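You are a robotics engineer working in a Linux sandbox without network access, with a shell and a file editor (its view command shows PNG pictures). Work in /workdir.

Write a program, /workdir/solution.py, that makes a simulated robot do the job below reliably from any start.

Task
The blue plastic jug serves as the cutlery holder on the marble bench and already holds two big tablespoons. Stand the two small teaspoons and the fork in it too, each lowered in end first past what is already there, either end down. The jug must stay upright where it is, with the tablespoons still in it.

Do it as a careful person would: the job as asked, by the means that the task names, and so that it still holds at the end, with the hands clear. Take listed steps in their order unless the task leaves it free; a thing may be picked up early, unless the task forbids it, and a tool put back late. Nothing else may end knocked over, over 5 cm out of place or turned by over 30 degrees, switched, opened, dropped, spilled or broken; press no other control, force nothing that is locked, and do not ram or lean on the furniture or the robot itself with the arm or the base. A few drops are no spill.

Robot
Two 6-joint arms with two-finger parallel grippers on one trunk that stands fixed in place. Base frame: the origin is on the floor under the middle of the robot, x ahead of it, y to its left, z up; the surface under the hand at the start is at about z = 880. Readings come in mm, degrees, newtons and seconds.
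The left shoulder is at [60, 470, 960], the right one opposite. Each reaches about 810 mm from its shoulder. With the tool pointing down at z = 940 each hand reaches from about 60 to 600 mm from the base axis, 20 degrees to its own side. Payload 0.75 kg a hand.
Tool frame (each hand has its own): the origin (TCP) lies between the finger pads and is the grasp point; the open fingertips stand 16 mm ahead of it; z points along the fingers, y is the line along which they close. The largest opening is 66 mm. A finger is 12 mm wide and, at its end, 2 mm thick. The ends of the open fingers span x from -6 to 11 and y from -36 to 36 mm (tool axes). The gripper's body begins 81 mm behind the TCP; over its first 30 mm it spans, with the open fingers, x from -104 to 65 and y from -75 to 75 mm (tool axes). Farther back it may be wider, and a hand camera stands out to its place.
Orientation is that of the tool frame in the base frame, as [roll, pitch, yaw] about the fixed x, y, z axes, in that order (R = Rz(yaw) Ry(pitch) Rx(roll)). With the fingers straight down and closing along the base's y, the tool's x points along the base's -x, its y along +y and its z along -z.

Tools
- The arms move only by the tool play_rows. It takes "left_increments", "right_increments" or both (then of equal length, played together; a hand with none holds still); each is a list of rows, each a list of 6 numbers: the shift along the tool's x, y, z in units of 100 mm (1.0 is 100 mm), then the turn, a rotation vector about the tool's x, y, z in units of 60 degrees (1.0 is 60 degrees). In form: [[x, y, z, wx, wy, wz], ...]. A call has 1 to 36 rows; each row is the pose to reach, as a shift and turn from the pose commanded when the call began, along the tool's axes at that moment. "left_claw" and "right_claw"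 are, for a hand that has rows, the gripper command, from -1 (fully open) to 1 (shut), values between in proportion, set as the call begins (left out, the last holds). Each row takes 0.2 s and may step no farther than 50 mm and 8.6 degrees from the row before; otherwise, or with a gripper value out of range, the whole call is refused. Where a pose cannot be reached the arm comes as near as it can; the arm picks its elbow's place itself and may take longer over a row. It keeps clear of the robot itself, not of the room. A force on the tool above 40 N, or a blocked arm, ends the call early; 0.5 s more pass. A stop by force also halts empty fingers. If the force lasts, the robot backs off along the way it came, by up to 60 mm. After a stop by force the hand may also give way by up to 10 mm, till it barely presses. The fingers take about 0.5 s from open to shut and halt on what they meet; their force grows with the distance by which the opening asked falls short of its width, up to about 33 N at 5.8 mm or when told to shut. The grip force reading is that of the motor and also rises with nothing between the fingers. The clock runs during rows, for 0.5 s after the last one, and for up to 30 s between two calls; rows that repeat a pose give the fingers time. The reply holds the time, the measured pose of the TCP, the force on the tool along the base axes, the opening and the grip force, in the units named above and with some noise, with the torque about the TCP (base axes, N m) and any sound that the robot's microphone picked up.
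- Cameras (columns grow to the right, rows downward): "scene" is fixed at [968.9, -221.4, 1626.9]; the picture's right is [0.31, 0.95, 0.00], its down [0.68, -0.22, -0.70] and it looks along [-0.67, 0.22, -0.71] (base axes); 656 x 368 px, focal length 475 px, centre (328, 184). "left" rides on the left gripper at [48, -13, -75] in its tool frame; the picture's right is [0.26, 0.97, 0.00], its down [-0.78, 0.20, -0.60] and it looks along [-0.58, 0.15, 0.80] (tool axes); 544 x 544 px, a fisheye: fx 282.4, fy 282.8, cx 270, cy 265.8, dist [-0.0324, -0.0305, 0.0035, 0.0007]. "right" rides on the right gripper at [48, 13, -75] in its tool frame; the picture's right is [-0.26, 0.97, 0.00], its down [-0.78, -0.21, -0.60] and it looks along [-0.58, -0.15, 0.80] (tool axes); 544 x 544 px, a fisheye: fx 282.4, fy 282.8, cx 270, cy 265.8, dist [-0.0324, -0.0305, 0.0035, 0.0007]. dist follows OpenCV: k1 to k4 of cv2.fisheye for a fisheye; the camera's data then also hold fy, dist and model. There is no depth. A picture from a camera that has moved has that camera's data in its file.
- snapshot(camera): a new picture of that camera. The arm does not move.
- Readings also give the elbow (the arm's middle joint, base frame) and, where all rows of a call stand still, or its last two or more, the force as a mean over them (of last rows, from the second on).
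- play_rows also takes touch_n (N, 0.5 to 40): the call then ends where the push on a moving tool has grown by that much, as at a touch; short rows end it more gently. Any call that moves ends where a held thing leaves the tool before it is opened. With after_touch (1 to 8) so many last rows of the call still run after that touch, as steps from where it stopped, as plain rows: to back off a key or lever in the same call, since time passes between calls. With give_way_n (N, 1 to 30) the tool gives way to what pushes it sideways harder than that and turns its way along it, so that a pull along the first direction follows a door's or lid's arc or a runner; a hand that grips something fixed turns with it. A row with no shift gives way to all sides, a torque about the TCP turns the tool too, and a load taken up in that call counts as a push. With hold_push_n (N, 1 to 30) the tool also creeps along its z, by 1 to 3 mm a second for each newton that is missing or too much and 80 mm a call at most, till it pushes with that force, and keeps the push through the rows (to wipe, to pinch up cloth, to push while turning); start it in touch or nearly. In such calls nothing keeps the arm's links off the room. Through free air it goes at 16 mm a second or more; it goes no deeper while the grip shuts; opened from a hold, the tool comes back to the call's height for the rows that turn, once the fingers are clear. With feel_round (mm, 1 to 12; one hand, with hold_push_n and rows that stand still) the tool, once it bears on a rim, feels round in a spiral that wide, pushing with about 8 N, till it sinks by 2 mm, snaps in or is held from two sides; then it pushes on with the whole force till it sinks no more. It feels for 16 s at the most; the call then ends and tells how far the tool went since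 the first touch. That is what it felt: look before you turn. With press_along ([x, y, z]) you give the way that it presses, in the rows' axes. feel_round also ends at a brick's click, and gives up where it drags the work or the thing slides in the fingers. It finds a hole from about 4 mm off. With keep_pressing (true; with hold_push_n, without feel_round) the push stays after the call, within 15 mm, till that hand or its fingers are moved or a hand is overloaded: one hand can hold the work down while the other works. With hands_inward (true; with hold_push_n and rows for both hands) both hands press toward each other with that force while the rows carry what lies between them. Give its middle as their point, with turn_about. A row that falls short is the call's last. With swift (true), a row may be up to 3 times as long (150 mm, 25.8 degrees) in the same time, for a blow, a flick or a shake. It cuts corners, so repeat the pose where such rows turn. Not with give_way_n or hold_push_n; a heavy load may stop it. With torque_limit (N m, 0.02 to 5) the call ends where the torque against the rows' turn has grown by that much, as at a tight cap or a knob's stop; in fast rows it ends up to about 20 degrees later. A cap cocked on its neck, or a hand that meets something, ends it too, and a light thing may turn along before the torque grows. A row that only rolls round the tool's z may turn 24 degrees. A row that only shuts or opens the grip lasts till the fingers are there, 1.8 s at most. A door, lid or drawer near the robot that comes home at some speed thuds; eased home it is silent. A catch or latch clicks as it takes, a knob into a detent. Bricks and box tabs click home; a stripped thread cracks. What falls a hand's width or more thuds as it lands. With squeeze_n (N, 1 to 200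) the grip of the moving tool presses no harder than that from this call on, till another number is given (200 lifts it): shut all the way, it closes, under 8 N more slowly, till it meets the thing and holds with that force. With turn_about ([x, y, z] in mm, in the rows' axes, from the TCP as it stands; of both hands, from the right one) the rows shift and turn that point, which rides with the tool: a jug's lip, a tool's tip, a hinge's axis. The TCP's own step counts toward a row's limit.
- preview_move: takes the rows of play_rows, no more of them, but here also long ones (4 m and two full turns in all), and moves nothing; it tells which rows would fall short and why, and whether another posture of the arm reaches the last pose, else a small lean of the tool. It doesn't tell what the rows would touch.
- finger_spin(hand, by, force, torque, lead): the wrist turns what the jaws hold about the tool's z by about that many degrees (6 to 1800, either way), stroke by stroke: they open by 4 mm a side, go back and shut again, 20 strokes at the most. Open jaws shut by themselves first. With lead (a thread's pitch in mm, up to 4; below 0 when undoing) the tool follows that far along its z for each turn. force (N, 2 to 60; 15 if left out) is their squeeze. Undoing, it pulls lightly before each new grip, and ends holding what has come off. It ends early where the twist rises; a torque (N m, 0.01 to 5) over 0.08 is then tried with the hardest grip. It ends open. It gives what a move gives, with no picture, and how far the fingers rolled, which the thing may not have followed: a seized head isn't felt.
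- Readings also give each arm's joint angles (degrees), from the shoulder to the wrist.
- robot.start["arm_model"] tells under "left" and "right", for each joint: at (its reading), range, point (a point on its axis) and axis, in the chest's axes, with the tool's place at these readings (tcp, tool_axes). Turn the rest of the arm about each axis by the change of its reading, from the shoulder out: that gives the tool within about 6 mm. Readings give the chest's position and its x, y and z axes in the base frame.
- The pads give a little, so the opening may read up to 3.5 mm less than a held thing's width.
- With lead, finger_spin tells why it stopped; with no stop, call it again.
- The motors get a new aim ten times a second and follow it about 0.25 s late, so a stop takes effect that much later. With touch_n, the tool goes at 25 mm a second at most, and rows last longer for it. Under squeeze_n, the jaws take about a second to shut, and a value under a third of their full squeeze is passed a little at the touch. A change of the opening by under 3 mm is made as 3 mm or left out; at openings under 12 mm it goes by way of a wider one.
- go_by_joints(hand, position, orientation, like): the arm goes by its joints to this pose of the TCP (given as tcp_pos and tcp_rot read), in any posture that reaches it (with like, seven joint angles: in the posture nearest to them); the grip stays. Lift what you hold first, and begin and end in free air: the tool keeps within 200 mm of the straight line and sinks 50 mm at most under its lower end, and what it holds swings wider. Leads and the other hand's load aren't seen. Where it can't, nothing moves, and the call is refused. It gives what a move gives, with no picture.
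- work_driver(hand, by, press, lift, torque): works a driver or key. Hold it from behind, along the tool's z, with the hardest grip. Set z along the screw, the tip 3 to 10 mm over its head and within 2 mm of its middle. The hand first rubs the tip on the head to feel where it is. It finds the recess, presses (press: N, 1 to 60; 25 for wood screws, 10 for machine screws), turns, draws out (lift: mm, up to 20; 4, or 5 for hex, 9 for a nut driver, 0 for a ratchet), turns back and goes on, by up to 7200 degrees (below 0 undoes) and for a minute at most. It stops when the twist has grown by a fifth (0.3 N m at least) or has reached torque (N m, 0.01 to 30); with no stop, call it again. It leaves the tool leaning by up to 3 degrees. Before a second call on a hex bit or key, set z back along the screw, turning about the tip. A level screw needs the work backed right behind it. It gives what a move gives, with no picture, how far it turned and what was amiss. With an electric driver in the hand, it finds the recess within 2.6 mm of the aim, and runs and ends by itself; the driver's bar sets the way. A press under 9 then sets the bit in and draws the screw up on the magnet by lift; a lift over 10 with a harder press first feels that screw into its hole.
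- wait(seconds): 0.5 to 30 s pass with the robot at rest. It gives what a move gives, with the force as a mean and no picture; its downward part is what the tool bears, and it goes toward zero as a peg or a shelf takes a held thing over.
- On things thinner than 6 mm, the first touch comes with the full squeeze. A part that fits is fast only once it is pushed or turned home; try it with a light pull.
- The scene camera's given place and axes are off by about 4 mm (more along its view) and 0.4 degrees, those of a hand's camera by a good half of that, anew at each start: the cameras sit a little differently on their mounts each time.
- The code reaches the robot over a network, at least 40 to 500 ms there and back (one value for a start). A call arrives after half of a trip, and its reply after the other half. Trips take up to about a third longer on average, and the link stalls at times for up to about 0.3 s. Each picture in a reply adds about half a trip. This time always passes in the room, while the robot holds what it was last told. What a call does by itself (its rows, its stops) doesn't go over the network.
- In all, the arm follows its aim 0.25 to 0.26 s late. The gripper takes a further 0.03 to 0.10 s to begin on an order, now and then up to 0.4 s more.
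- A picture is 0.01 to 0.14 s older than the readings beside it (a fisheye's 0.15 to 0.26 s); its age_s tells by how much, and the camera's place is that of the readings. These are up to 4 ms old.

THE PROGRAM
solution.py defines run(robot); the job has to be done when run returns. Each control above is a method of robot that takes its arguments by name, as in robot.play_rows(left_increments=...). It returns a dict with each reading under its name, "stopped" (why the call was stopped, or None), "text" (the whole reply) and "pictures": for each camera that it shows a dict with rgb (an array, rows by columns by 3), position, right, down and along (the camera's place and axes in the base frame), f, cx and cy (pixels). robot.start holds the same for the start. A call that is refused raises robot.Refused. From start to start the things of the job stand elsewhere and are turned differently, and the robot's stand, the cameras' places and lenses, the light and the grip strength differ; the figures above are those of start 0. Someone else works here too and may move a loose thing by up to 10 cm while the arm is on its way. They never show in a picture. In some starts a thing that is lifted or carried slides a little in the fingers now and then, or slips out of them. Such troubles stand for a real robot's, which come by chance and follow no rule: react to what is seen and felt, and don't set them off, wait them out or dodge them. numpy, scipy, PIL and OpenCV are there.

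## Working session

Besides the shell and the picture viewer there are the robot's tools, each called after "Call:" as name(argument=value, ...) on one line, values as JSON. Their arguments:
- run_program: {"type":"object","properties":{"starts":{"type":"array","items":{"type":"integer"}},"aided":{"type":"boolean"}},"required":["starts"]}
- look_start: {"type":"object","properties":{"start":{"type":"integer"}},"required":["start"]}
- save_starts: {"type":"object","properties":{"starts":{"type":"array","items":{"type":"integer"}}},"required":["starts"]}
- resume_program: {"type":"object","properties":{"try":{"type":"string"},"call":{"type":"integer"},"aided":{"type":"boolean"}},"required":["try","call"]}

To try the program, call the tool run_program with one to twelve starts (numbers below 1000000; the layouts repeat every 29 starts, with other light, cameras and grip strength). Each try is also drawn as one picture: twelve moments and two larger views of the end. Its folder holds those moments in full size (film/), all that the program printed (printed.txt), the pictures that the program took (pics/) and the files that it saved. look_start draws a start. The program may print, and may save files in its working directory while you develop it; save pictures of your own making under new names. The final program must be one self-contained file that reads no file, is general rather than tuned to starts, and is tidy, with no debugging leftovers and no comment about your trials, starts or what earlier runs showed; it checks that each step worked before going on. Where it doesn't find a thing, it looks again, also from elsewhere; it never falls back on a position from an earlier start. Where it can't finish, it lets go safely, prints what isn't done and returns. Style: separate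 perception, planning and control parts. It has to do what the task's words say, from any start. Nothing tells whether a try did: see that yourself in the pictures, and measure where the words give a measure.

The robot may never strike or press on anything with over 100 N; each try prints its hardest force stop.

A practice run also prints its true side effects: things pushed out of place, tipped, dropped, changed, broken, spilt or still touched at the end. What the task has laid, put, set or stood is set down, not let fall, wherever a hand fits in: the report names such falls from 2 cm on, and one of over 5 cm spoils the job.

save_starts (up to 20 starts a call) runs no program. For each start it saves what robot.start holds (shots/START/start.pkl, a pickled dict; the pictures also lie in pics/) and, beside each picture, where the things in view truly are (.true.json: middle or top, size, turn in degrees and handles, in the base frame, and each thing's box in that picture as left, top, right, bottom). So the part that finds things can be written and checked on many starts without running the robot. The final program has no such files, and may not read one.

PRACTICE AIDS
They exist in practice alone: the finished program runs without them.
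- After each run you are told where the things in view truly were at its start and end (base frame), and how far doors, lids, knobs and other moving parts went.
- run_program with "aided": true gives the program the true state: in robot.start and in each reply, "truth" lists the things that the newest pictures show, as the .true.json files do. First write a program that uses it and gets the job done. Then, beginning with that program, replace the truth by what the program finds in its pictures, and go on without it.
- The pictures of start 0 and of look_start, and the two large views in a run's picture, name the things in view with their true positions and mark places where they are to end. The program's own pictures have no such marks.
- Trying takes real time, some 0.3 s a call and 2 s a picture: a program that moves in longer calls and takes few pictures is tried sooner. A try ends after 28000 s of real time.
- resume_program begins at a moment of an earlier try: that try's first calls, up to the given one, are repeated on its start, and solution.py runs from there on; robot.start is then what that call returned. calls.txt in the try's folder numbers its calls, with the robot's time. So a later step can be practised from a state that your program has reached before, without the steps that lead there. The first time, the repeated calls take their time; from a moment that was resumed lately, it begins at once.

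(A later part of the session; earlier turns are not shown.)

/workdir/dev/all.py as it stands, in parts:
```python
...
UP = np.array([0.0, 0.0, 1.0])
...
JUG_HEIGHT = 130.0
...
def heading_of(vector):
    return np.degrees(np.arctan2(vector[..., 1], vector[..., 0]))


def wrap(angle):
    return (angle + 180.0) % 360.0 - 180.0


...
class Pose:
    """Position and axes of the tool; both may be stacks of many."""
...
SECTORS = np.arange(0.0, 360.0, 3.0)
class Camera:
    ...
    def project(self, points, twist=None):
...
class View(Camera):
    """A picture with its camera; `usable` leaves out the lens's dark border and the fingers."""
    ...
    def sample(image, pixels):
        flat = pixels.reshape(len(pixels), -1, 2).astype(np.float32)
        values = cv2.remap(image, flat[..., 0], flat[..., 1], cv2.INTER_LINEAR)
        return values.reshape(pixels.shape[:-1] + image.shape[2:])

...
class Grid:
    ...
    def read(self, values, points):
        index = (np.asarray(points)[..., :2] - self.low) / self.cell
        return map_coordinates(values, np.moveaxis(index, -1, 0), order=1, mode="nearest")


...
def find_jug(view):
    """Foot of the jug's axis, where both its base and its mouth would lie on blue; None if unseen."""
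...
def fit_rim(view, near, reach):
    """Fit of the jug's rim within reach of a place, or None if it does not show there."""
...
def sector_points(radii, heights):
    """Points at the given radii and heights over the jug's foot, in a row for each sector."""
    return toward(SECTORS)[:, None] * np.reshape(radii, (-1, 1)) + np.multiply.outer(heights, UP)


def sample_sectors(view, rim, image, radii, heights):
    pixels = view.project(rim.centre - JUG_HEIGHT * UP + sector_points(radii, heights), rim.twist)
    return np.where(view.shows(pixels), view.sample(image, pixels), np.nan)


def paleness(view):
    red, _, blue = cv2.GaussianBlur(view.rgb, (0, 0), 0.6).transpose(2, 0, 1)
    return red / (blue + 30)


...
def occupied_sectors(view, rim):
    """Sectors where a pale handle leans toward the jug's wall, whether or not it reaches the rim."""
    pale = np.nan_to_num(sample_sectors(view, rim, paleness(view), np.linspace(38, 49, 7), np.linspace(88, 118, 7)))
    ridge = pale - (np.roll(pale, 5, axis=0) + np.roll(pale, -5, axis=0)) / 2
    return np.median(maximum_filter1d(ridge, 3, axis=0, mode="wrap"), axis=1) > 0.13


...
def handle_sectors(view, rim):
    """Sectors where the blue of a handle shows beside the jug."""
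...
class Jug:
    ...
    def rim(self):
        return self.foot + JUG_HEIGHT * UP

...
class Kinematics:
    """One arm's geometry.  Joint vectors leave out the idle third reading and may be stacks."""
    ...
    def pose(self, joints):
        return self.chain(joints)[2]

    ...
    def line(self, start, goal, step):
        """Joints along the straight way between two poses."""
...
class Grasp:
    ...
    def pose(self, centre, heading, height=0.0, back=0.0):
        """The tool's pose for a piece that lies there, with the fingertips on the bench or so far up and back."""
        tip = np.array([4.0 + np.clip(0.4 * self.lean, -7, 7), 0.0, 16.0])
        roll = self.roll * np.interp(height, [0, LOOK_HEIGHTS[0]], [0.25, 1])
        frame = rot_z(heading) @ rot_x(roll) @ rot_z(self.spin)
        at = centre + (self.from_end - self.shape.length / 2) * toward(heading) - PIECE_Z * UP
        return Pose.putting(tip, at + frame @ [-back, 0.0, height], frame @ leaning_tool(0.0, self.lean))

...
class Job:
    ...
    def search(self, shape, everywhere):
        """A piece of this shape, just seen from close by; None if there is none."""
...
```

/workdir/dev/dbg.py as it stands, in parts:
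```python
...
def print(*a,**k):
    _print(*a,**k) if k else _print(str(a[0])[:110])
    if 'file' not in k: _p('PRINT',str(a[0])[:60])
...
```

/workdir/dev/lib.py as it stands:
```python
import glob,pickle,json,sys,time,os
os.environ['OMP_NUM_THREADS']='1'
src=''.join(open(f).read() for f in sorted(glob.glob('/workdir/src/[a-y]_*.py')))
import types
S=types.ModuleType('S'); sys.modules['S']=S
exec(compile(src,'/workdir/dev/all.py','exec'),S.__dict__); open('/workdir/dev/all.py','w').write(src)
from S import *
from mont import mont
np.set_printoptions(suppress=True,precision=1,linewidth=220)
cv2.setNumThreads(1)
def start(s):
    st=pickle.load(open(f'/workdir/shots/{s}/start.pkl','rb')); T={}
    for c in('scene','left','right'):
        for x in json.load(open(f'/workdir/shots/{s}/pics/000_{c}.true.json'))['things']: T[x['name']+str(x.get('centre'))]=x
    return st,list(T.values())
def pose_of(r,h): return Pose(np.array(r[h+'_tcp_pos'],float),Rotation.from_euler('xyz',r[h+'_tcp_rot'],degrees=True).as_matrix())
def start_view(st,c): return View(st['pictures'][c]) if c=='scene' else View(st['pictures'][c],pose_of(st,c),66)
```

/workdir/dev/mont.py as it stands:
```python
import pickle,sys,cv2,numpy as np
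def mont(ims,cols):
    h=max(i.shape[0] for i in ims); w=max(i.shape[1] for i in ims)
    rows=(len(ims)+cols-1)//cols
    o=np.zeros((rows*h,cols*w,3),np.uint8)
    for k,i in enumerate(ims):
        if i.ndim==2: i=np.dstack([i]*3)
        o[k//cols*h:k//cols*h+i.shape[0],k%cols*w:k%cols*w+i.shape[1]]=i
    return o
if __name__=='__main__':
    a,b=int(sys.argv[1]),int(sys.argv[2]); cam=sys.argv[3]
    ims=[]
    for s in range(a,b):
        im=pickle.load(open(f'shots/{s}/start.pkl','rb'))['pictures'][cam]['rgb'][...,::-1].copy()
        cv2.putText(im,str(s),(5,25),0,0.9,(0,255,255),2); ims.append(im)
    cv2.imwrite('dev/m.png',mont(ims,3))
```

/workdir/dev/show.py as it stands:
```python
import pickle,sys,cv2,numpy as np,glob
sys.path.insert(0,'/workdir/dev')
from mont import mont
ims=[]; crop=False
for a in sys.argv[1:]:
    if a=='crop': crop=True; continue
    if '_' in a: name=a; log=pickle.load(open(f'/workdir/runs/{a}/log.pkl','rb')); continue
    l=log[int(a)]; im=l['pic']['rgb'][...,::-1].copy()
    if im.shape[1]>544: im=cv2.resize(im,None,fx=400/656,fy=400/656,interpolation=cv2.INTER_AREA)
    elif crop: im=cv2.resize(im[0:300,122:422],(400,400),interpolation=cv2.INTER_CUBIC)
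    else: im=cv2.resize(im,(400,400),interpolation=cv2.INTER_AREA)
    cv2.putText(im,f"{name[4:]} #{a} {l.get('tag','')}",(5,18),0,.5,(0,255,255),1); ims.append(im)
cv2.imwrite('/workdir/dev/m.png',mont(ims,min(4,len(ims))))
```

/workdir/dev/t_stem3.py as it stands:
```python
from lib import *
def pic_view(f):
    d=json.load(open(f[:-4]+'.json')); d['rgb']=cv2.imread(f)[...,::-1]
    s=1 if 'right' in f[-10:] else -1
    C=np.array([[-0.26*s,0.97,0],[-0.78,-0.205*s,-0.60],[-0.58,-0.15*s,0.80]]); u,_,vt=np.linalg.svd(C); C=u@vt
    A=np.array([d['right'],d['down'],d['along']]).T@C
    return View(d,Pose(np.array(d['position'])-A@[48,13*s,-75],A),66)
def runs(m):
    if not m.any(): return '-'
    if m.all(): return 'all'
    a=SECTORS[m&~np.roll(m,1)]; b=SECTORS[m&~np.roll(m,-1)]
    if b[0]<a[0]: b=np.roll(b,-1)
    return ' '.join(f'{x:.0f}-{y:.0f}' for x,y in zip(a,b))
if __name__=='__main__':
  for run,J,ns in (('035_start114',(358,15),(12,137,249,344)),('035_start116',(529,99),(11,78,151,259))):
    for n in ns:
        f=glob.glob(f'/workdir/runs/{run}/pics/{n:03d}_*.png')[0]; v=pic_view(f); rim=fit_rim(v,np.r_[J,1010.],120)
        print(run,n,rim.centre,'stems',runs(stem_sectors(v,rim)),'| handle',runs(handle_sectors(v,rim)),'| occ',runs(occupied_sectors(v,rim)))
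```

```bash
cd /workdir/dev; cat > t_tb.py <<'E'
import sys,re,glob,math
for d in sorted(sum((glob.glob(f'/workdir/runs/{a}_*') for a in sys.argv[1:]),[])):
    try: L=open(d+'/trace.txt').read().replace('[ ','[').split('\n')
    except: continue
    blocks=[]; prev=False; pl=[]; last=None
    for l in L:
        m=re.search(r'in jug (\w+) r(\d+) side(\d+) z(\d+) \[(\d+)\.0, (\d+)',l)
        if m:
            if not prev: blocks.append([]); pl.append(last); last=None
            blocks[-1].append((m[1],*map(int,m.groups()[1:])))
        prev=bool(m)
        if 'placed' in l and not prev and last is None:
            f=[float(x) for x in re.search(r'placed \[([^\]]*)\]',l)[1].split()]
            last=(math.hypot(*f[:2]),float(re.search(r'side (\S+)',l)[1]),float(re.search(r' c(\S+)',l)[1]))
        if 'plan_move' in l: last=None
    if not blocks: continue
    xy=lambda b:(b[1]*math.cos(math.radians(b[2])),b[1]*math.sin(math.radians(b[2])))
    T=lambda B:[b for b in B if b[0]=='tablespoon']
    def mv(A,B):
        A,B=T(A),T(B)
        if len(A)<2 or len(B)<2: return [-1]
        return min(([round(math.dist(xy(a),xy(b))) for a,b in zip(A,P)] for P in (B,B[::-1])),key=sum)
    s0=[b[2] for b in T(blocks[0]) if b[3]>968]
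    if not s0: continue
    out=[]
    for A,B,p in zip(blocks,blocks[1:],pl[1:]):
        out.append((f'r{p[0]:.0f} s{(p[1]-s0[0]+180)%360-180:4.0f} c{p[2]:4.1f}' if p else '-')+f' m{max(mv(A,B)):2d}')
    n=int(d.split('start')[1]); print(d[14:17],f'{n:3d} L{n%29:2d}',' | '.join(out),'| tot',max(mv(blocks[0],blocks[-1])))
E
python3 t_tb.py 019 020 021 023 024 025 026 027 028 029 030 031 032 034 036
```

```text
019  11 L11 r13 s  55 c13.5 m33 | r13 s 105 c10.4 m 1 | r22 s 175 c 5.0 m 0 | tot 33
019  12 L12 r27 s  94 c 3.9 m 2 | r27 s -86 c 4.0 m 4 | - m 0 | r26 s -76 c 3.4 m 1 | tot 6
019  13 L13 r24 s 170 c 4.6 m 0 | r27 s 100 c 3.7 m 5 | r26 s  90 c 4.1 m 0 | tot 5
019  14 L14 r27 s  94 c 5.5 m 2 | r27 s -86 c 3.8 m 0 | r26 s-106 c 1.5 m 0 | tot 2
019  15 L15 r17 s  69 c 9.3 m 5 | r24 s -81 c 6.1 m 0 | r22 s 179 c 3.0 m 1 | tot 5
019  16 L16 r21 s-158 c 5.3 m 1 | r27 s -88 c 4.0 m 1 | r26 s 102 c 2.0 m 6 | tot 7
019  17 L17 r17 s-159 c 5.9 m 3 | r24 s 131 c 5.3 m 8 | - m 0 | - m 0 | - m 0 | r26 s-109 c 4.7 m 1 | tot 8
019  18 L18 r13 s -89 c 9.0 m 5 | r17 s 141 c 9.1 m 7 | r22 s-169 c 5.1 m 0 | tot 3
019  19 L19 r21 s 173 c 3.0 m 0 | r27 s 103 c 3.1 m 2 | - m 0 | r17 s-157 c 7.0 m 0 | tot 2
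019   8 L 8 r21 s-156 c 4.5 m 2 | r27 s -86 c 3.8 m 0 | r22 s -86 c 4.5 m11 | tot 9
020  11 L11 r21 s 175 c 8.8 m 2 | r27 s 105 c 3.6 m 1 | r22 s 125 c 7.3 m 2 | tot 2
020  20 L20 r21 s-158 c 5.1 m 0 | r27 s -88 c 5.1 m 0 | r26 s  82 c 4.0 m 3 | tot 3
020  21 L21 r27 s -82 c 4.1 m 0 | r27 s -72 c 5.5 m 1 | r22 s-122 c 5.7 m 4 | tot 3
020  22 L22 r21 s 167 c 5.0 m 0 | r27 s  97 c 3.9 m 2 | - m 2 | - m 1 | - m 0 | - m 0 | r22 s 127 c 7.1 m 1 | tot 2
020  23 L23 - m 0 | r24 s 159 c 4.7 m 0 | - m 0 | r21 s-161 c10.0 m 1 | r26 s -81 c 2.0 m 0 | tot 1
020  24 L24 - m 0 | r18 s-168 c 5.2 m 0 | r24 s -98 c 4.3 m 0 | r26 s 152 c 5.3 m 1 | tot 1
020  25 L25 r27 s 111 c 3.5 m 1 | r21 s 171 c 4.4 m 1 | r26 s-109 c 4.4 m 0 | tot 1
020  26 L26 r24 s 154 c 3.7 m 0 | r27 s -76 c 4.1 m 0 | r26 s  94 c 2.6 m 3 | tot 3
020  27 L27 r21 s-141 c 4.8 m 1 | r27 s -81 c 5.1 m 0 | r26 s 119 c 1.7 m 2 | tot 2
020  28 L28 r27 s 102 c 4.3 m10 | r27 s -78 c 4.9 m 0 | r22 s 172 c 1.2 m 0 | tot 10
021  21 L21 r27 s -82 c 4.0 m 0 | r21 s-162 c 4.4 m 0 | r22 s-112 c 9.2 m 4 | tot 4
021  22 L22 r21 s 167 c 5.1 m 1 | r27 s  97 c 3.8 m 3 | r22 s-123 c 9.4 m 2 | tot 5
021  31 L 2 r24 s 156 c 7.1 m 0 | r24 s-134 c 3.8 m 0 | r26 s -84 c 3.7 m 1 | tot 1
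021  39 L10 - m 0 | r21 s 170 c 5.7 m 0 | r27 s 100 c 4.3 m 3 | r22 s-130 c 6.8 m 1 | tot 3
021  43 L14 r21 s  84 c13.3 m 3 | - m 0 | r27 s -96 c 5.1 m 1 | r22 s-176 c 2.2 m 0 | tot 3
021  44 L15 r18 s  49 c12.2 m 1 | r27 s -91 c 6.6 m 0 | r26 s 119 c 2.2 m 2 | tot 2
021  52 L23 r18 s 159 c 9.9 m 1 | r21 s-161 c19.3 m 4 | - m 0 | - m 0 | - m 0 | - m 0 | - m 0 | - m 0 | - m 0 | - m 0 | - m 0 | - m 0 | - m 0 | - m 0 | - m 0 | - m 0 | - m 0 | - m 0 | - m 0 | - m 0 | - m 0 | tot 4
021  54 L25 r24 s  91 c 9.4 m 1 | r27 s 171 c 8.9 m 0 | r22 s-149 c 6.2 m 0 | tot 1
023 101 L14 r21 s 104 c10.7 m 7 | r27 s -96 c 5.2 m 5 | r22 s-176 c 2.1 m 2 | tot 2
023 107 L20 r27 s -88 c 4.8 m 0 | r21 s-158 c 4.7 m 2 | r26 s  82 c 6.5 m 1 | tot 1
032 100 L13 - m 0 | r21 s 110 c 4.1 m 6 | r18 s 160 c 8.8 m 0 | r26 s  90 c 8.3 m 1 | tot 7
032 101 L14 r21 s-166 c 7.3 m 1 | r27 s -96 c 5.4 m 0 | r22 s 134 c 5.9 m 1 | tot 0
032 105 L18 r24 s -89 c 4.5 m 1 | r21 s 151 c 3.7 m 2 | r22 s-139 c 1.5 m 2 | tot 2
032 107 L20 r21 s-158 c 4.0 m 4 | r27 s -98 c 4.5 m 1 | r17 s 162 c 5.8 m 3 | tot 3
032 108 L21 r21 s 148 c 5.5 m 0 | r27 s -92 c 4.6 m 2 | r22 s-102 c 5.1 m 4 | tot 6
032  12 L12 r24 s 104 c 5.0 m 3 | r24 s -86 c 5.4 m 1 | r22 s 154 c 9.6 m 6 | tot 5
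032  26 L26 r21 s 154 c 4.2 m 1 | r27 s -86 c 4.9 m 2 | r26 s 104 c 2.5 m 6 | tot 6
032  28 L28 r27 s 112 c 5.1 m 2 | r24 s -78 c 6.6 m 0 | r26 s 172 c 2.2 m 4 | tot 5
034  12 L12 - m 0 | - m 0 | r24 s 104 c 5.0 m 5 | r27 s -86 c 5.3 m 1 | - m 0 | r22 s 144 c 9.0 m 6 | tot 10
034  26 L26 - m 0 | - m 2 | r21 s 154 c 3.3 m 4 | r27 s -86 c 4.7 m 3 | - m 0 | r26 s 104 c 2.5 m 4 | tot 8
034   3 L 3 - m 0 | - m 0 | r21 s-158 c 4.7 m 8 | r24 s -88 c 5.1 m 0 | - m 0 | r26 s -78 c 5.3 m 1 | tot 8
036 114 L27 r18 s-151 c 6.0 m 0 | r27 s -91 c 6.1 m 0 | r26 s  99 c 2.3 m 5 | tot 5
036 116 L 0 r27 s 124 c12.6 m 4 | r18 s  64 c 9.3 m24 | r22 s 144 c10.6 m43 | tot 52
```

```bash
cd /workdir; python3 dev/show.py 036_start116 14 27 28 29 46 49 50 51; python3 - <<'E'
import pickle,numpy as np
L=pickle.load(open('/workdir/runs/036_start116/log.pkl','rb'))
for i in (14,22,24,25,26,27,28,29,44,46,47,48,49,50,51):
    print(i,L[i]['tag'],[(t['name'][:3],t.get('centre') or t.get('top'),t.get('yaw')) for t in L[i]['truth'] if t['name'] in('tablespoon','jug')])
E
```

```text
14 look [('jug', [531.0, 103.0, 884.0], -86.0), ('tab', [537.0, 63.0, 971.0], -74.0), ('tab', [547.0, 79.0, 965.0], 125.0)]
22 check [('tab', [547.0, 79.0, 965.0], 125.0), ('tab', [537.0, 63.0, 971.0], -74.0)]
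24 lower_into_jug [('tab', [547.0, 79.0, 965.0], 125.0), ('tab', [537.0, 63.0, 971.0], -74.0)]
25 lower_into_jug [('tab', [547.0, 79.0, 965.0], 125.0), ('tab', [537.0, 63.0, 971.0], -74.0)]
26 lower_into_jug [('jug', [531.0, 103.0, 884.0], -86.0), ('tab', [547.0, 79.0, 965.0], 125.0), ('tab', [537.0, 63.0, 971.0], -74.0)]
27 lower_into_jug [('jug', [531.0, 103.0, 884.0], -86.0), ('tab', [544.0, 78.0, 965.0], 126.0), ('tab', [537.0, 63.0, 971.0], -74.0)]
28 check [('jug', [532.0, 103.0, 886.0], -86.0), ('tab', [536.0, 75.0, 965.0], 95.0), ('tab', [534.0, 61.0, 972.0], -64.0)]
29 look [('jug', [532.0, 103.0, 884.0], -86.0), ('tab', [525.0, 77.0, 965.0], 98.0), ('tab', [515.0, 66.0, 971.0], -64.0)]
44 check [('tab', [525.0, 77.0, 965.0], 98.0), ('tab', [515.0, 66.0, 971.0], -64.0)]
46 lower_into_jug [('tab', [525.0, 77.0, 965.0], 98.0), ('tab', [515.0, 66.0, 971.0], -64.0)]
47 lower_into_jug [('tab', [525.0, 77.0, 965.0], 98.0), ('tab', [515.0, 66.0, 971.0], -64.0)]
48 lower_into_jug [('jug', [532.0, 103.0, 884.0], -86.0), ('tab', [525.0, 77.0, 965.0], 98.0), ('tab', [515.0, 66.0, 971.0], -64.0)]
49 lower_into_jug [('jug', [532.0, 103.0, 884.0], -86.0), ('tab', [525.0, 77.0, 965.0], 98.0), ('tab', [515.0, 66.0, 971.0], -64.0)]
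50 check [('jug', [532.0, 103.0, 884.0], -86.0), ('tab', [525.0, 77.0, 965.0], 98.0), ('tab', [515.0, 66.0, 971.0], -64.0)]
51 look [('jug', [532.0, 106.0, 884.0], -84.0), ('tab', [503.0, 110.0, 964.0], -51.0), ('tab', [521.0, 81.0, 964.0], 110.0)]
```

View /workdir/dev/m.png

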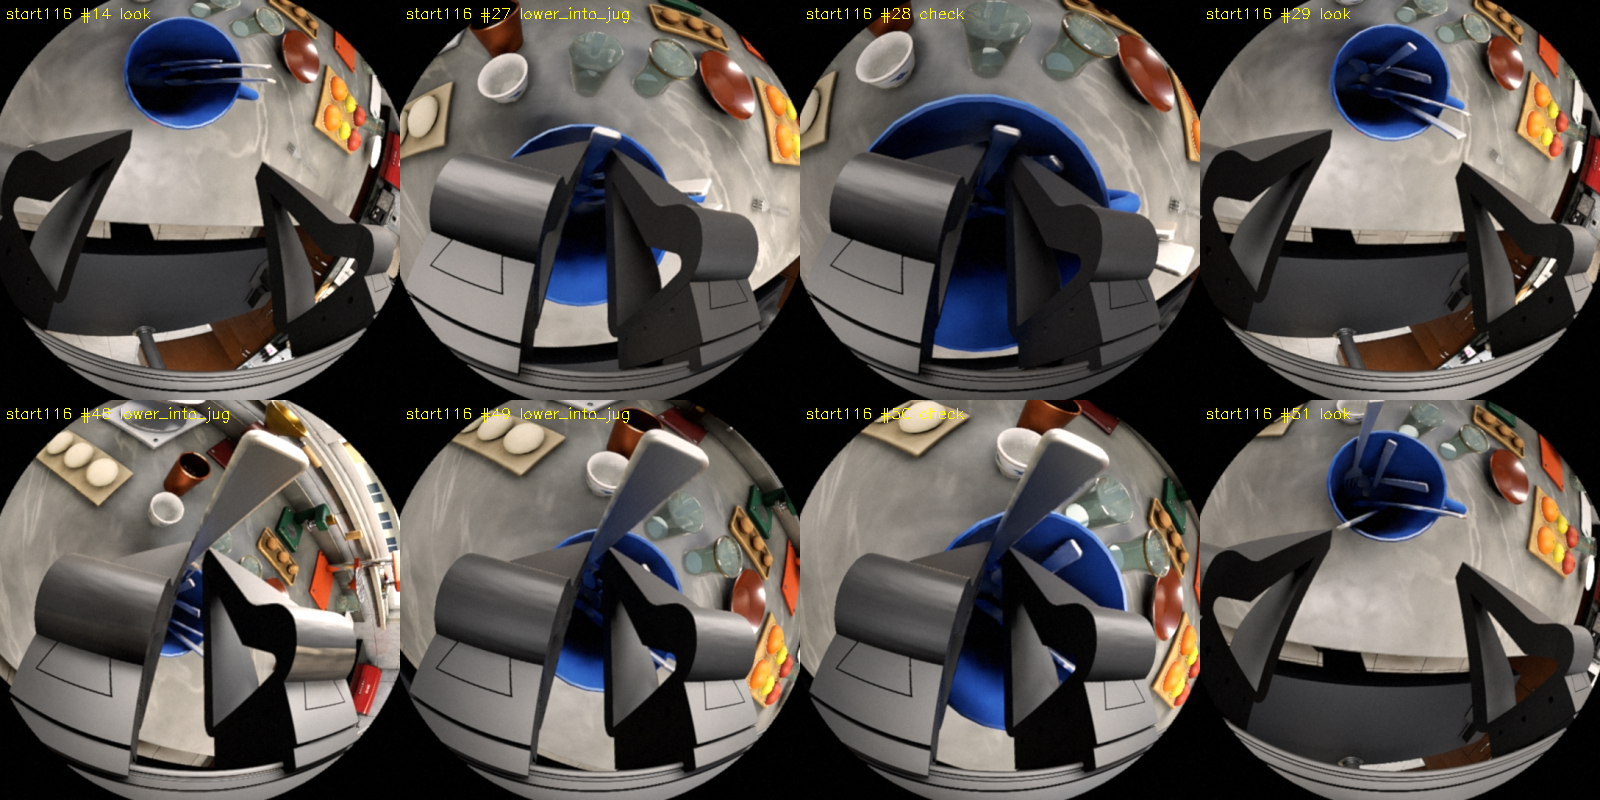

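```bash
cd /workdir/dev; cat > t_x.py <<'E'
from lib import *
R=pickle.load(open('/workdir/runs/036_start116/steps.pkl','rb'))
st,_=start(0); K=Kinematics(st,'left')
for r in R:
    if 186<r['t']<200 or 360<r['t']<374:
        P=K.pose(r['q']); print(f"{r['t']:.1f}",[w for w in r['who'] if w not in('w','follow','_touch')][-2:],r['p'],'aim',r['pa'],'z',P.axes[:,2]*100,'y',P.axes[:,1]*100,r['F'],r['q'].round())
E
python3 t_x.py; (python3 t_plan.py 0 15 > o1.txt &  python3 t_plan.py 15 29 > o2.txt; wait); cat o1.txt o2.txt
```

```text
186.3 ['touch_down', 'aim_at'] [557.8  94.  995.3] aim [ 556.8   95.9 1016.8] z [ 52.8 -15.3 -83.5] y [-34.6 -93.7  -4.7] [18.1, -16.4, 6.7] [  41.   36.   56.  -16.   59. -155.]
187.3 ['touch_down', 'aim_at'] [558.   94.2 995.1] aim [ 556.9   95.9 1014.8] z [ 53.1 -15.3 -83.3] y [-34.3 -93.8  -4.6] [19.5, -16.7, 6.0] [  41.   35.   56.  -16.   58. -155.]
188.3 ['touch_down', 'aim_at'] [557.8  94.4 995.1] aim [ 556.8   95.9 1018.5] z [ 53.  -15.2 -83.4] y [-34.3 -93.8  -4.7] [4.6, -3.2, -3.0] [  41.   35.   56.  -16.   59. -155.]
189.7 ['lean_over', 'follow_within_reach'] [561.9  91.  995.2] aim [564.2  91.2 998.9] z [ 48.8 -13.6 -86.2] y [-34.6 -93.7  -4.7] [-23.0, 18.3, -5.8] [  41.   40.   48.  -14.   66. -157.]
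194.2 ['withdraw', 'follow_within_reach'] [ 551.7   93.5 1061.8] aim [ 550.4   92.9 1069.7] z [ 48.  -12.7 -86.8] y [-33.8 -94.   -4.9] [-23.5, 21.3, -12.5] [  42.   41.   32.  -13.   80. -160.]
196.4 ['look', 'go'] [ 472.5  127.4 1107.8] aim [ 467.9  132.  1129.6] z [ 27.5 -32.3 -90.6] y [ -2.6 -94.4  32.8] [20.1, -15.7, 10.2] [  38.   20.   56.    5.   79. -141.]
360.7 ['touch_down', 'aim_at'] [ 535.4  130.4 1013.9] aim [ 534.6  133.  1036.4] z [ 58.   21.2 -78.7] y [ 33.7 -94.1  -0.5] [16.5, -18.6, 5.0] [  47.   36.   53.  -36.   76. -110.]
361.6 ['touch_down', 'aim_at'] [ 535.3  130.7 1010.5] aim [ 534.7  132.9 1034.4] z [ 58.   21.2 -78.7] y [ 33.7 -94.1  -0.5] [17.2, -19.8, 5.3] [  47.   36.   54.  -36.   76. -109.]
363.2 ['lean_over', 'follow_within_reach'] [ 538.8  135.9 1010. ] aim [ 538.6  138.2 1035.8] z [ 56.1  17.2 -80.9] y [ 33.2 -94.3   3. ] [18.8, -21.7, 4.9] [  45.   35.   56.  -33.   74. -110.]
367.8 ['withdraw', 'follow_within_reach'] [ 524.   133.7 1090.1] aim [ 523.6  132.8 1097.3] z [ 57.2  15.5 -80.6] y [ 33.2 -94.2   5.4] [-19.1, 21.8, -13.4] [  46.   34.   42.  -32.   86. -116.]
369.8 ['look', 'go'] [ 458.8  112.7 1105.8] aim [ 455.   116.1 1129.3] z [ 41.9 -19.4 -88.7] y [ -3.3 -98.   19.8] [17.5, -17.4, 11.0] [  45.   19.   60.  -10.   76. -134.]
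 0 e287 | t l43 c8.2/8.2 s 118 r27 w16 l9 g4 E47 | t l43 c10.0/10.0 s  78 r18 w16 l11 g8 E49 | f R(r14.0) l48 c10.1/10.1 s 148 r22 w16 l6 g8 E45 1s
 1 e356 | t l43 c8.5/8.4 s  77 r18 w16 l11 g8 E52 | t R(l12.8) l48 c9.4/9.4 s 137 r27 w16 l9 g-2 E49 | f l48 c5.9/5.5 s-173 r22 w16 l6 g8 E51 1s
 2 e269 | t R(l11.2) l48 c8.0/8.0 s -90 r27 w16 l9 g0 E40 | t R(l11.5) l48 c7.5/7.5 s-150 r21 w16 l10 g1 E59 | f R(r8.6) l48 c4.9/4.8 s 150 r22 w16 l8 g-1 E48 4s
 3 e293 | t R(l10.8) l48 c6.3/6.3 s-144 r18 w0 l11 g0 E53 | t l48 c5.9/5.9 s -84 r27 w0 l9 g2 E72 | f l48 c5.4/5.4 s 156 r17 w16 l10 g1 E51 2s
 4 e242 | t l48 c5.2/4.6 s 112 r24 w16 l10 g3 E67 | t R(l13.4) l48 c8.4/8.4 s 162 r18 w16 l11 g-1 E46 | f r48 c4.3/4.3 s-128 r22 w16 l6 g1 E54 3s
 5 e248 | t l48 c5.9/5.9 s 115 r27 w16 l9 g1 E64 | t l48 c5.2/5.2 s-125 r21 w16 l10 g-1 E75 | f R(r7.8) l43 c4.1/4.1 s -75 r26 w0 l7 g8 E75 2s
 6 e290 | t l43 c7.0/6.7 s -91 r24 w0 l10 g-2 E61 | t l37 c11.6/11.5 s -61 r18 w0 l11 g6 E73 | f R(r6.5) l48 c2.1/2.0 s-161 r22 w16 l8 g6 E60 3s
 7 e350 | t R(l9.4) l48 c6.1/6.1 s 107 r27 w16 l9 g4 E52 | t R(l10.5) l48 c7.1/7.1 s -83 r27 w16 l9 g5 E44 | f R(r10.2) r43 c5.9/5.9 s 177 r26 w16 l7 g4 E38 4s
 8 e296 | t R(l10.4) l48 c6.0/6.0 s-151 r18 w16 l11 g1 E59 | t l48 c6.1/6.1 s -81 r27 w16 l9 g4 E48 | f R(r13.4) r37 c10.3/10.3 s -61 r26 w16 l7 g5 E52 3s
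 9 e350 | t l48 c8.2/6.1 s 177 r21 w0 l10 g-0 E53 | t R(l10.5) l48 c6.2/6.2 s 107 r27 w0 l9 g3 E49 | f l37 c15.6/8.8 s 127 r22 w0 l8 g7 E65 3s
10 e269 | t l48 c6.4/6.4 s 174 r21 w16 l10 g1 E45 | t R(l10.2) l48 c6.2/6.2 s 114 r27 w16 l9 g1 E51 | f r37 c8.7/8.6 s-126 r26 w16 l7 g-2 E36 2s
11 e296 | t R(l10.7) l43 c6.7/6.7 s 118 r24 w16 l10 g-2 E67 | t R(l12.9) l48 c9.5/9.5 s 158 r18 w16 l11 g-1 E46 | f R(r16.0) l37 c10.0/8.3 s  88 r26 w0 l7 g8 E59 3s
12 e341 | t l48 c6.2/6.2 s 108 r24 w16 l10 g4 E47 | t l48 c6.0/6.0 s -82 r24 w16 l10 g4 E49 | f r37 c9.5/9.5 s 158 r22 w16 l6 g2 E42 1s
13 e293 | t l48 c6.4/5.6 s 105 r27 w16 l9 g5 E68 | t l48 c8.7/8.7 s 155 r18 w16 l11 g-1 E48 | f R(r13.9) l43 c8.6/8.6 s -55 r17 w16 l10 g7 E46 2s
14 e257 | t r48 c9.6/6.4 s-121 r21 w16 l10 g-3 E48 | t R(l15.1) l37 c11.4/11.4 s 119 r24 w16 l10 g-3 E40 | f R(r7.8) r48 c4.5/4.5 s 179 r22 w16 l6 g1 E58 4s
15 e308 | t l48 c7.1/7.1 s -86 r27 w16 l9 g5 E45 | t l37 c13.3/12.0 s -46 r18 w16 l11 g6 E64 | f R(r5.6) r43 c2.5/2.5 s 124 r26 w16 l7 g6 E53 3s
16 e266 | t l43 c7.2/6.7 s -93 r24 w0 l10 g-2 E51 | t R(l12.2) l48 c7.7/7.7 s-143 r18 w16 l11 g-1 E53 | f r43 c2.8/2.1 s 127 r26 w16 l7 g6 E60 3s
17 e251 | t l48 c6.8/6.5 s  94 r21 w0 l10 g7 E53 | t l48 c4.9/4.9 s 154 r21 w16 l10 g0 E73 | f r37 c3.0/2.4 s -96 r26 w16 l7 g6 E59 2s
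18 e284 | t R(l11.5) l48 c5.8/5.8 s -84 r27 w16 l9 g3 E73 | t l48 c4.8/4.8 s 156 r21 w16 l10 g-1 E67 | f R(r8.0) l43 c3.5/3.2 s-134 r26 w0 l7 g5 E67 4s
19 e356 | t R(l9.9) l48 c6.4/6.4 s 167 r18 w16 l11 g-1 E54 | t R(l9.0) l48 c5.7/5.7 s 107 r27 w0 l9 g4 E50 | f R(r16.1) l48 c9.2/7.8 s-143 r17 w16 l10 g5 E46 3s
21 e248 | t R(l10.0) l48 c6.6/6.6 s 153 r21 w16 l10 g-0 E39 | t l48 c6.5/5.7 s -87 r27 w16 l9 g2 E59 | f r48 c7.9/7.9 s-127 r22 w16 l6 g8 E45 3s
22 e302 | t l48 c6.3/6.3 s 172 r18 w16 l11 g1 E50 | t R(l9.4) l48 c6.1/6.1 s 112 r24 w16 l10 g3 E70 | f R(r13.0) r43 c9.9/9.9 s-108 r22 w16 l6 g0 E45 3s
23 e344 | t R(l13.7) l48 c10.4/10.4 s 153 r24 w16 l9 g-2 E35 | t R(l14.9) l48 c10.9/10.9 s-127 r24 w16 l9 g-3 E35 | f R(r8.5) r37 c3.7/3.7 s -77 r26 w16 l7 g8 E57 4s
24 e278 | t l48 c5.9/5.9 s 156 r21 w16 l10 g0 E41 | t l48 c5.7/5.7 s-124 r21 w16 l10 g-2 E64 | f R(r7.9) l37 c4.2/4.1 s -74 r26 w16 l7 g8 E52 2s
25 e242 | t l37 c10.5/10.5 s  95 r21 w16 l10 g5 E39 | t R(l15.9) l48 c10.5/10.5 s 175 r21 w16 l10 g2 E32 | f R(r9.8) r37 c6.6/6.6 s-125 r26 w16 l7 g-2 E41 3s
26 e272 | t l48 c5.3/5.3 s 109 r24 w0 l10 g3 E71 | t l48 c5.4/5.4 s -81 r27 w0 l9 g5 E58 | f R(r5.5) l48 c2.0/1.9 s 169 r22 w16 l8 g8 E69 2s
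27 e296 | t R(l9.9) l48 c6.4/6.4 s-146 r18 w16 l11 g0 E54 | t R(l9.9) l48 c6.1/6.1 s -86 r27 w16 l9 g2 E73 | f R(r6.4) r37 c2.6/2.6 s 104 r26 w16 l7 g8 E54 4s
28 e251 | t l48 c5.8/5.8 s 116 r27 w16 l9 g1 E54 | t R(l10.8) l48 c7.5/7.5 s -84 r27 w16 l9 g5 E43 | f r43 c2.5/2.5 s-174 r22 w16 l8 g6 E51 2s
```

```bash
cd /workdir/dev; cat t_lean.py; python3 t_lean.py 032; python3 t_lean.py 034; python3 t_lean.py 036;  python3 t_lean.py 021; python3 t_lean.py 020
```

```text
import sys,re,glob,math
for a in sys.argv[1:]:
  for d in sorted(glob.glob(f'/workdir/runs/{a}_*'),key=lambda d:int(d.split('start')[1])):
    try: L=open(d+'/trace.txt').read().replace('[ ','[').split('\n')
    except: continue
    held=None; out=[]; pend=None; seen=[]
    for i,l in enumerate(L):
        if 'held #' in l: held=l
        if 'plan_move' in l: mv=l
        if 'placed' in l and held and 'from19' in mv:
            m=re.search(r'dyaw(\S+) dtilt(\S+) \[(\d+)',held); f=[float(x) for x in re.search(r'placed \[([^\]]*)\]',l)[1].split()]
            side=float(re.search(r'side (\S+)',l)[1]); held=None
            B=[]
            for k in L[i+1:i+12]:
                if 'in jug teaspoon' in k: B.append(tuple(map(int,re.search(r'r(\d+) side(\d+) z(\d+).*tilt(\d+)',k).groups())))
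                if 'plan_move' in k: break
            out.append(f"r{math.hypot(*f[:2]):.0f} s{side:.0f} "+(f"dt{m[2]} z{int(m[3])-884}" if m else '?')+' -> '+' '.join(f'(r{b[0]} s{b[1]} z{b[2]} t{b[3]})' for b in B))
    print(d[14:],' || '.join(out))
032_start12 r24 s50 dt-1 z0 -> (r35 s41 z945 t77) || r24 s220 dt-1 z0 -> (r36 s38 z945 t77) (r38 s235 z945 t80)
032_start26 r21 s90 dt-4 z1 -> (r35 s83 z945 t78) || r27 s210 dt0 z0 -> (r37 s226 z945 t80) (r35 s85 z945 t77)
032_start28 r27 s30 dt-0 z0 -> (r39 s12 z945 t80) || r24 s200 dt0 z-1 -> (r31 s243 z942 t93) (r39 s12 z945 t80)
032_start100 r21 s10 dt-2 z7 -> (r34 s5 z945 t75) || r18 s60 dt-1 z0 -> (r34 s3 z944 t75) (r34 s60 z945 t76)
032_start101 r21 s20 dt2 z5 -> (r37 s29 z945 t79) || r27 s90 dt1 z14 -> (r37 s29 z945 t79) (r30 s146 z941 t100)
032_start105 r24 s0 dt0 z-1 -> (r37 s14 z945 t79) || r21 s240 dt-2 z1 -> (r34 s246 z945 t76) (r37 s19 z945 t79)
032_start107 r21 s220 dt-1 z0 -> (r35 s227 z945 t76) || r27 s280 dt-2 z3 -> (r36 s291 z945 t78) (r35 s226 z945 t76)
032_start108 r21 s230 dt-2 z1 -> (r37 s234 z945 t78) || r27 s350 dt-1 z0 -> (r36 s233 z945 t78) (r30 s30 z942 t90)
034_start3 r21 s210 dt0 z-1 -> (r35 s219 z945 t76) || r24 s280 dt4 z-1 -> (r35 s219 z945 t76) (r34 s258 z943 t92)
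034_start12 r24 s50 dt2 z1 -> (r38 s40 z945 t79) || r27 s220 dt-4 z0 -> (r38 s37 z945 t80) (r37 s239 z945 t78)
034_start26 r21 s90 dt-4 z1 -> (r34 s92 z945 t76) || r27 s210 dt1 z-1 -> (r38 s221 z945 t79) (r35 s93 z945 t76)
036_start114 r18 s220 dt4 z3 -> (r36 s226 z945 t79) || r27 s280 dt2 z0 -> (r40 s302 z946 t81) (r36 s226 z945 t79)
036_start116 r27 s40 dt-2 z5 -> (r23 s337 z938 t90) || r18 s340 dt-5 z1 -> (r25 s348 z945 t76) (r25 s337 z938 t77)
021_start21 r27 s0 dt1 z0 -> (r39 s1 z946 t81) || r21 s280 dt-1 z1 -> (r39 s1 z946 t81) (r36 s284 z945 t79)
021_start22 r21 s40 dt-2 z0 -> (r36 s42 z945 t78) || r27 s330 dt1 z0 -> (r36 s42 z945 t78) (r38 s327 z945 t79)
021_start31 r24 s260 dt0 z2 -> (r35 s262 z945 t78) || r24 s330 dt-1 z2 -> (r35 s325 z945 t77) (r35 s262 z945 t78)
021_start39 r21 s0 dt3 z0 -> (r38 s3 z945 t79) || r27 s290 dt1 z3 -> (r38 s3 z945 t79) (r40 s300 z946 t81)
021_start43 r21 s270 dt1 z1 -> (r36 s275 z945 t78) || r27 s90 dt-0 z0 -> (r36 s275 z945 t78) (r40 s93 z946 t80)
021_start44 r18 s10 dt4 z153 -> (r37 s16 z945 t79) || r27 s230 dt-1 z1 -> (r37 s235 z945 t78) (r37 s16 z945 t79)
021_start52 r18 s280 dt1 z3 -> (r33 s277 z945 t75) || r21 s320 dt6 z-1 -> (r32 s268 z944 t74) (r36 s344 z944 t93)
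021_start54 r24 s270 dt5 z2 -> (r41 s270 z946 t83) || r27 s350 dt0 z0 -> (r41 s270 z946 t83) (r37 s351 z945 t80)
020_start11 r21 s60 dt3 z0 -> (r35 s59 z945 t76) || r27 s350 dt1 z0 -> (r36 s60 z945 t76) (r39 s350 z946 t81)
020_start20 r21 s220 dt0 z-1 -> (r36 s228 z945 t78) || r27 s290 dt1 z0 -> (r36 s228 z945 t78) (r39 s291 z946 t80)
020_start21 r27 s0 dt2 z0 -> (r3 s180 z926 t139) || r27 s10 dt-5 z18 -> (r4 s166 z926 t139) (r35 s353 z941 t93)
020_start22 r21 s40 dt1 z-1 -> (r35 s45 z945 t79) || r27 s330 dt-0 z0 -> (r39 s323 z945 t80) (r35 s45 z945 t79)
020_start23 r24 s280 dt0 z5 -> (r37 s283 z945 t79) || r21 s320 dt-1 z11 -> (r33 s317 z943 t90) (r34 s343 z944 t91)
020_start24 r18 s290 dt-1 z0 -> (r34 s294 z945 t76) || r24 s0 dt-7 z0 -> (r38 s6 z945 t79) (r34 s294 z945 t76)
020_start25 r27 s290 dt2 z0 -> (r39 s293 z946 t80) || r21 s350 dt-1 z0 -> (r36 s350 z945 t77) (r39 s293 z946 t80)
020_start26 r24 s90 dt-5 z0 -> (r36 s85 z945 t77) || r27 s220 dt-0 z0 -> (r40 s223 z946 t81) (r36 s85 z945 t77)
020_start27 r21 s230 dt4 z-1 -> (r37 s225 z945 t79) || r27 s290 dt3 z0 -> (r37 s225 z945 t79) (r38 s284 z945 t80)
020_start28 r27 s20 dt2 z-1 -> (r11 s100 z928 t135) || r27 s200 dt0 z0 -> (r37 s202 z945 t78) (r11 s100 z928 t135)
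```

```bash
cd /workdir/dev; cat > t_x.py <<'E'
from t_stem3 import *
ims=[]
for run,J,n in (('035_start114',(358,15),12),('035_start114',(358,15),249),('035_start116',(529,99),11),('035_start116',(529,99),78)):
    f=glob.glob(f'/workdir/runs/{run}/pics/{n:03d}_*.png')[0]; v=pic_view(f); rim=fit_rim(v,np.r_[J,1010.],120)
    R=np.arange(20,90,1.)
    px=v.project(rim.centre-JUG_HEIGHT*UP+sector_points(R,JUG_HEIGHT),rim.twist)
    im=v.sample(v.rgb,px).transpose(1,0,2)[::-1,:,::-1].astype(np.uint8)
    im=cv2.resize(np.roll(im,20,axis=1),(720,280),interpolation=cv2.INTER_NEAREST)
    for r in (44,56): cv2.line(im,(0,int((89.5-r)*4)),(12,int((89.5-r)*4)),(0,255,255),1)
    ims.append(im)
    if n==12:
        np.set_printoptions(precision=2)
        p=sample_sectors(v,rim,paleness(v),np.arange(44.,57,2),JUG_HEIGHT); print(np.roll(p,5,0)[:20].T)
cv2.imwrite('m.png',np.vstack([np.hstack(ims[:2]),np.hstack(ims[2:])]))
E
python3 t_x.py
```

```text
[[0.12 0.11 0.12 0.12 0.11 0.09 0.11 0.23 0.33 0.11 0.04 0.4  0.51 0.51 0.53 0.38 0.04 0.06 0.07 0.07]
 [0.11 0.11 0.11 0.1  0.09 0.08 0.1  0.28 0.32 0.06 0.08 0.49 0.52 0.52 0.52 0.24 0.05 0.06 0.09 0.08]
 [0.11 0.1  0.11 0.1  0.1  0.09 0.11 0.37 0.28 0.03 0.24 0.51 0.53 0.54 0.5  0.07 0.08 0.08 0.09 0.09]
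 [0.1  0.11 0.1  0.11 0.1  0.09 0.13 0.43 0.23 0.05 0.42 0.53 0.54 0.56 0.47 0.07 0.09 0.1  0.09 0.11]
 [0.09 0.1  0.09 0.1  0.09 0.09 0.2  0.48 0.22 0.04 0.43 0.53 0.56 0.58 0.38 0.08 0.07 0.08 0.1  0.11]
 [0.22 0.21 0.2  0.21 0.21 0.2  0.31 0.5  0.18 0.08 0.5  0.55 0.57 0.58 0.21 0.12  nan 0.15 0.14 0.13]
 [0.47 0.48 0.48 0.52 0.52 0.48 0.52 0.5  0.53 0.57 0.54 0.55 0.57 0.56 0.49 0.42  nan  nan 0.48 0.41]]
```

View /workdir/dev/m.png

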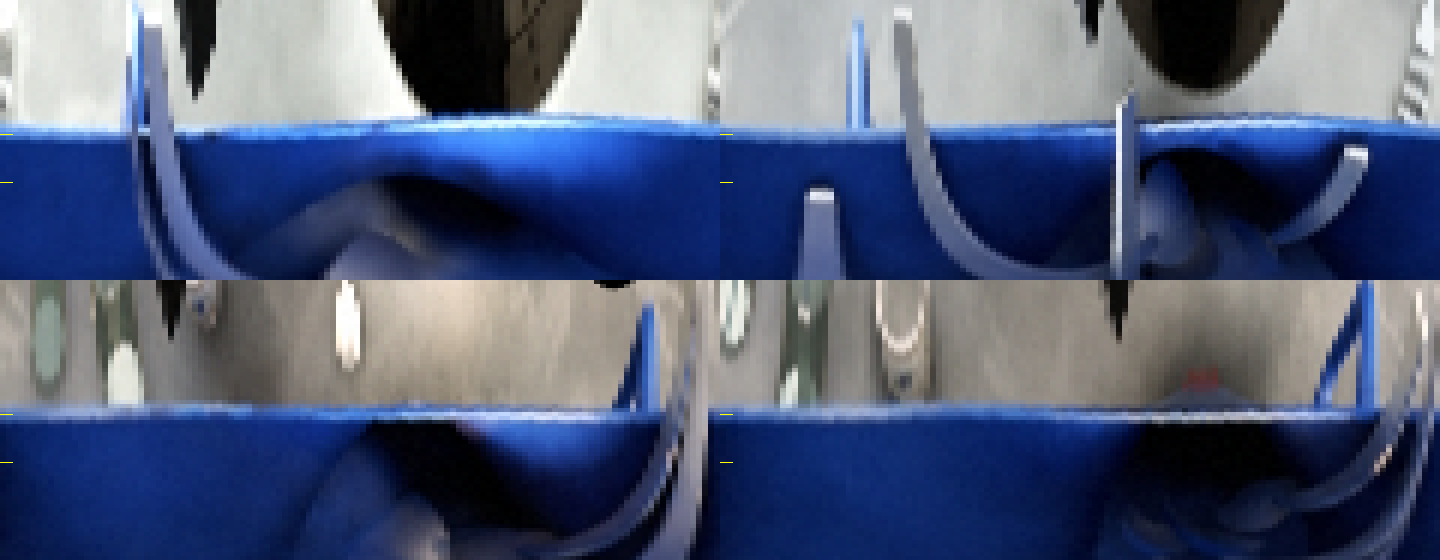

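```bash
cd /workdir/dev; cat > t_stem4.py <<'E'
from t_stem3 import *
import re
D=[]
for f in sorted(glob.glob('/workdir/runs/01[7-9]*/log.pkl'))+sorted(glob.glob('/workdir/runs/0[23]*/log.pkl')):
    try: L=pickle.load(open(f,'rb')); tr=open(f[:-7]+'trace.txt').read()
    except Exception as e: continue
    k=0
    for m in re.finditer(r'fit_rim #(\d+) \(array\(\[([^\]]*)\]',tr):
        l=L[int(m[1])]
        if l['width']<60: continue
        v=View(l['pic'],Pose(*l['pose']),l['width']); c=np.array([float(x) for x in m[2].split(',')]); rim=fit_rim(v,c,20)
        if rim is None: continue
        J=[x['top'] for x in l['truth'] or [] if x['name']=='jug']
        T=[heading_of(np.array(t['centre'])-J[0])%360 for t in l['truth'] if t['name']=='tablespoon'] if J else []
        D.append(dict(name=f[14:-8],i=int(m[1]),k=k,T=T,pale=sample_sectors(v,rim,paleness(v),np.arange(40.,59.),JUG_HEIGHT),occ=occupied_sectors(v,rim))); k+=1
pickle.dump(D,open('/tmp/stems.pkl','wb')); print(len(D))
E
python3 t_stem4.py; cat > t_x.py <<'E'
from t_stem3 import *
D=pickle.load(open('/tmp/stems.pkl','rb'))
def det(p,lo,hi,th):
    p=white_tophat(np.nan_to_num(p[:,lo-40:hi-39:2]),(15,1),mode='wrap')
    return (maximum_filter1d(p,3,axis=0,mode='wrap')>th).all(axis=1)
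for lo,hi,th in ((44,56,.12),(44,52,.12),(44,52,.09),(45,53,.12),(46,52,.12),(47,53,.12),(47,53,.09),(47,53,.15),(48,52,.12)):
    none=miss=false=n=0; bad=[]
    for d in D:
        if len(d['T'])<2: continue
        s=det(d['pale'],lo,hi,th); n+=1
        if d['k']>0: s=s&np.any([abs(wrap(SECTORS-t))<45 for t in d['T']],axis=0)
        if not s.any(): none+=1; bad.append((d['name'],d['i'],'none')); continue
        if max(abs(wrap(SECTORS[s]-t)).min() for t in d['T'])>10: miss+=1; bad.append((d['name'],d['i'],'miss',runs(s),np.round(d['T'])))
        if max(min(abs(wrap(x-t)) for t in d['T']) for x in SECTORS[s])>22: false+=1; bad.append((d['name'],d['i'],'false',runs(s),np.round(d['T'])))
    print(lo,hi,th,n,'none',none,'miss',miss,'false',false)
    if (lo,hi,th)in((47,53,.12),): print(*bad,sep='\n')
E
python3 t_x.py
```

```text
312
44 56 0.12 270 none 0 miss 7 false 0
44 52 0.12 270 none 0 miss 1 false 10
44 52 0.09 270 none 0 miss 1 false 22
45 53 0.12 270 none 0 miss 1 false 3
46 52 0.12 270 none 0 miss 1 false 12
47 53 0.12 270 none 0 miss 1 false 7
('017_start2', 49, 'false', '63-66 105-132', array([126., 107.]))
('018_start10', 63, 'false', '150-165 183-204', array([190., 198.]))
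('019_start11', 18, 'false', '171-186 204-219', array([194., 227.]))
('021_start52', 1, 'false', '90-105 117-144', array([121., 140.]))
('021_start52', 37, 'false', '72-93 111-144', array([115., 139.]))
('021_start52', 87, 'false', '108-120 129-147 177-183', array([139., 115.]))
('036_start116', 51, 'miss', '150-159 246-252', array([172., 246.]))
('036_start116', 51, 'false', '150-159 246-252', array([172., 246.]))
47 53 0.09 270 none 0 miss 1 false 23
47 53 0.15 270 none 0 miss 1 false 4
48 52 0.12 270 none 0 miss 1 false 17
```

```bash
cd /workdir/dev; cat > t_x.py <<'E'
from t_stem3 import *
D=pickle.load(open('/tmp/stems.pkl','rb'))
def det(p,lo,hi,th):
    p=white_tophat(np.nan_to_num(p[:,lo-40:hi-39:2]),(15,1),mode='wrap')
    return (maximum_filter1d(p,3,axis=0,mode='wrap')>th).all(axis=1)
for lo,hi,th in ((44,54,.12),(43,53,.12),(45,53,.12),(45,53,.15),(44,54,.15),(46,54,.12),(46,54,.15),(45,53,.18),(45,53,.22)):
    none=miss=false=n=0; bad=[]
    for d in D:
        s=det(d['pale'],lo,hi,th)
        if len(d['T'])<2:
            if not s.any(): bad.append((d['name'],d['i'],'none'))
            continue
        n+=1
        if d['k']>0: s=s&np.any([abs(wrap(SECTORS-t))<45 for t in d['T']],axis=0)
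        if not s.any(): none+=1; bad.append((d['name'],d['i'],'none')); continue
        if max(abs(wrap(SECTORS[s]-t)).min() for t in d['T'])>10: miss+=1; bad.append((d['name'],d['i'],'miss',runs(s),np.round(d['T'])))
        if max(min(abs(wrap(x-t)) for t in d['T']) for x in SECTORS[s])>22: false+=1; bad.append((d['name'],d['i'],'false',runs(s),np.round(d['T'])))
    print(lo,hi,th,n,'none',none,'miss',miss,'false',false)
    if (lo,hi,th)in((44,54,.12),(45,53,.15)): print(*bad,sep='\n')
for s in range(109,119):
    F=sorted(glob.glob(f'/workdir/runs/035_start{s}/pics/0[01]?_[lr]*.png'))[2]; v=pic_view(F); J=find_jug(v)+[0,0,130]; rim=fit_rim(v,J,120)
    p=sample_sectors(v,rim,paleness(v),np.arange(40.,59.),JUG_HEIGHT)
    print(s,[runs(det(p,*a)) for a in ((44,56,.12),(44,54,.12),(45,53,.15))],runs(handle_sectors(v,rim)))
E
python3 t_x.py
```

```text
44 54 0.12 270 none 0 miss 1 false 3
('017_start2', 49, 'false', '63-63 105-132', array([126., 107.]))
('021_start52', 1, 'false', '93-102 120-144', array([121., 140.]))
('021_start52', 37, 'false', '75-90 111-144', array([115., 139.]))
('036_start116', 51, 'miss', '153-159 246-249', array([172., 246.]))
43 53 0.12 270 none 0 miss 1 false 3
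45 53 0.12 270 none 0 miss 1 false 3
45 53 0.15 270 none 0 miss 1 false 3
('017_start2', 49, 'false', '63-63 105-132', array([126., 107.]))
('021_start52', 1, 'false', '90-105 117-144', array([121., 140.]))
('021_start52', 37, 'false', '72-90 111-144', array([115., 139.]))
('036_start116', 51, 'miss', '153-159 246-252', array([172., 246.]))
44 54 0.15 270 none 0 miss 3 false 3
46 54 0.12 270 none 0 miss 1 false 4
46 54 0.15 270 none 0 miss 3 false 3
45 53 0.18 270 none 0 miss 1 false 2
45 53 0.22 270 none 1 miss 2 false 1
109 ['234-252', '231-252', '231-252'] 225-228
110 ['120-144', '96-102 120-144', '96-102 117-144'] 117-120
111 ['96-120', '96-120', '96-120'] 93-96
112 ['174-174 189-198', '174-198', '174-198'] 171-171
113 ['294-318', '294-318', '294-318'] 294-294
114 ['-', '3-27', '3-30'] 6-6
115 ['276-303', '276-303', '276-303'] 273-273
116 ['270-294', '267-294', '267-294'] 267-267
117 ['237-252', '234-252', '228-252'] 225-225
118 ['102-126', '99-126', '99-126'] 102-102
```

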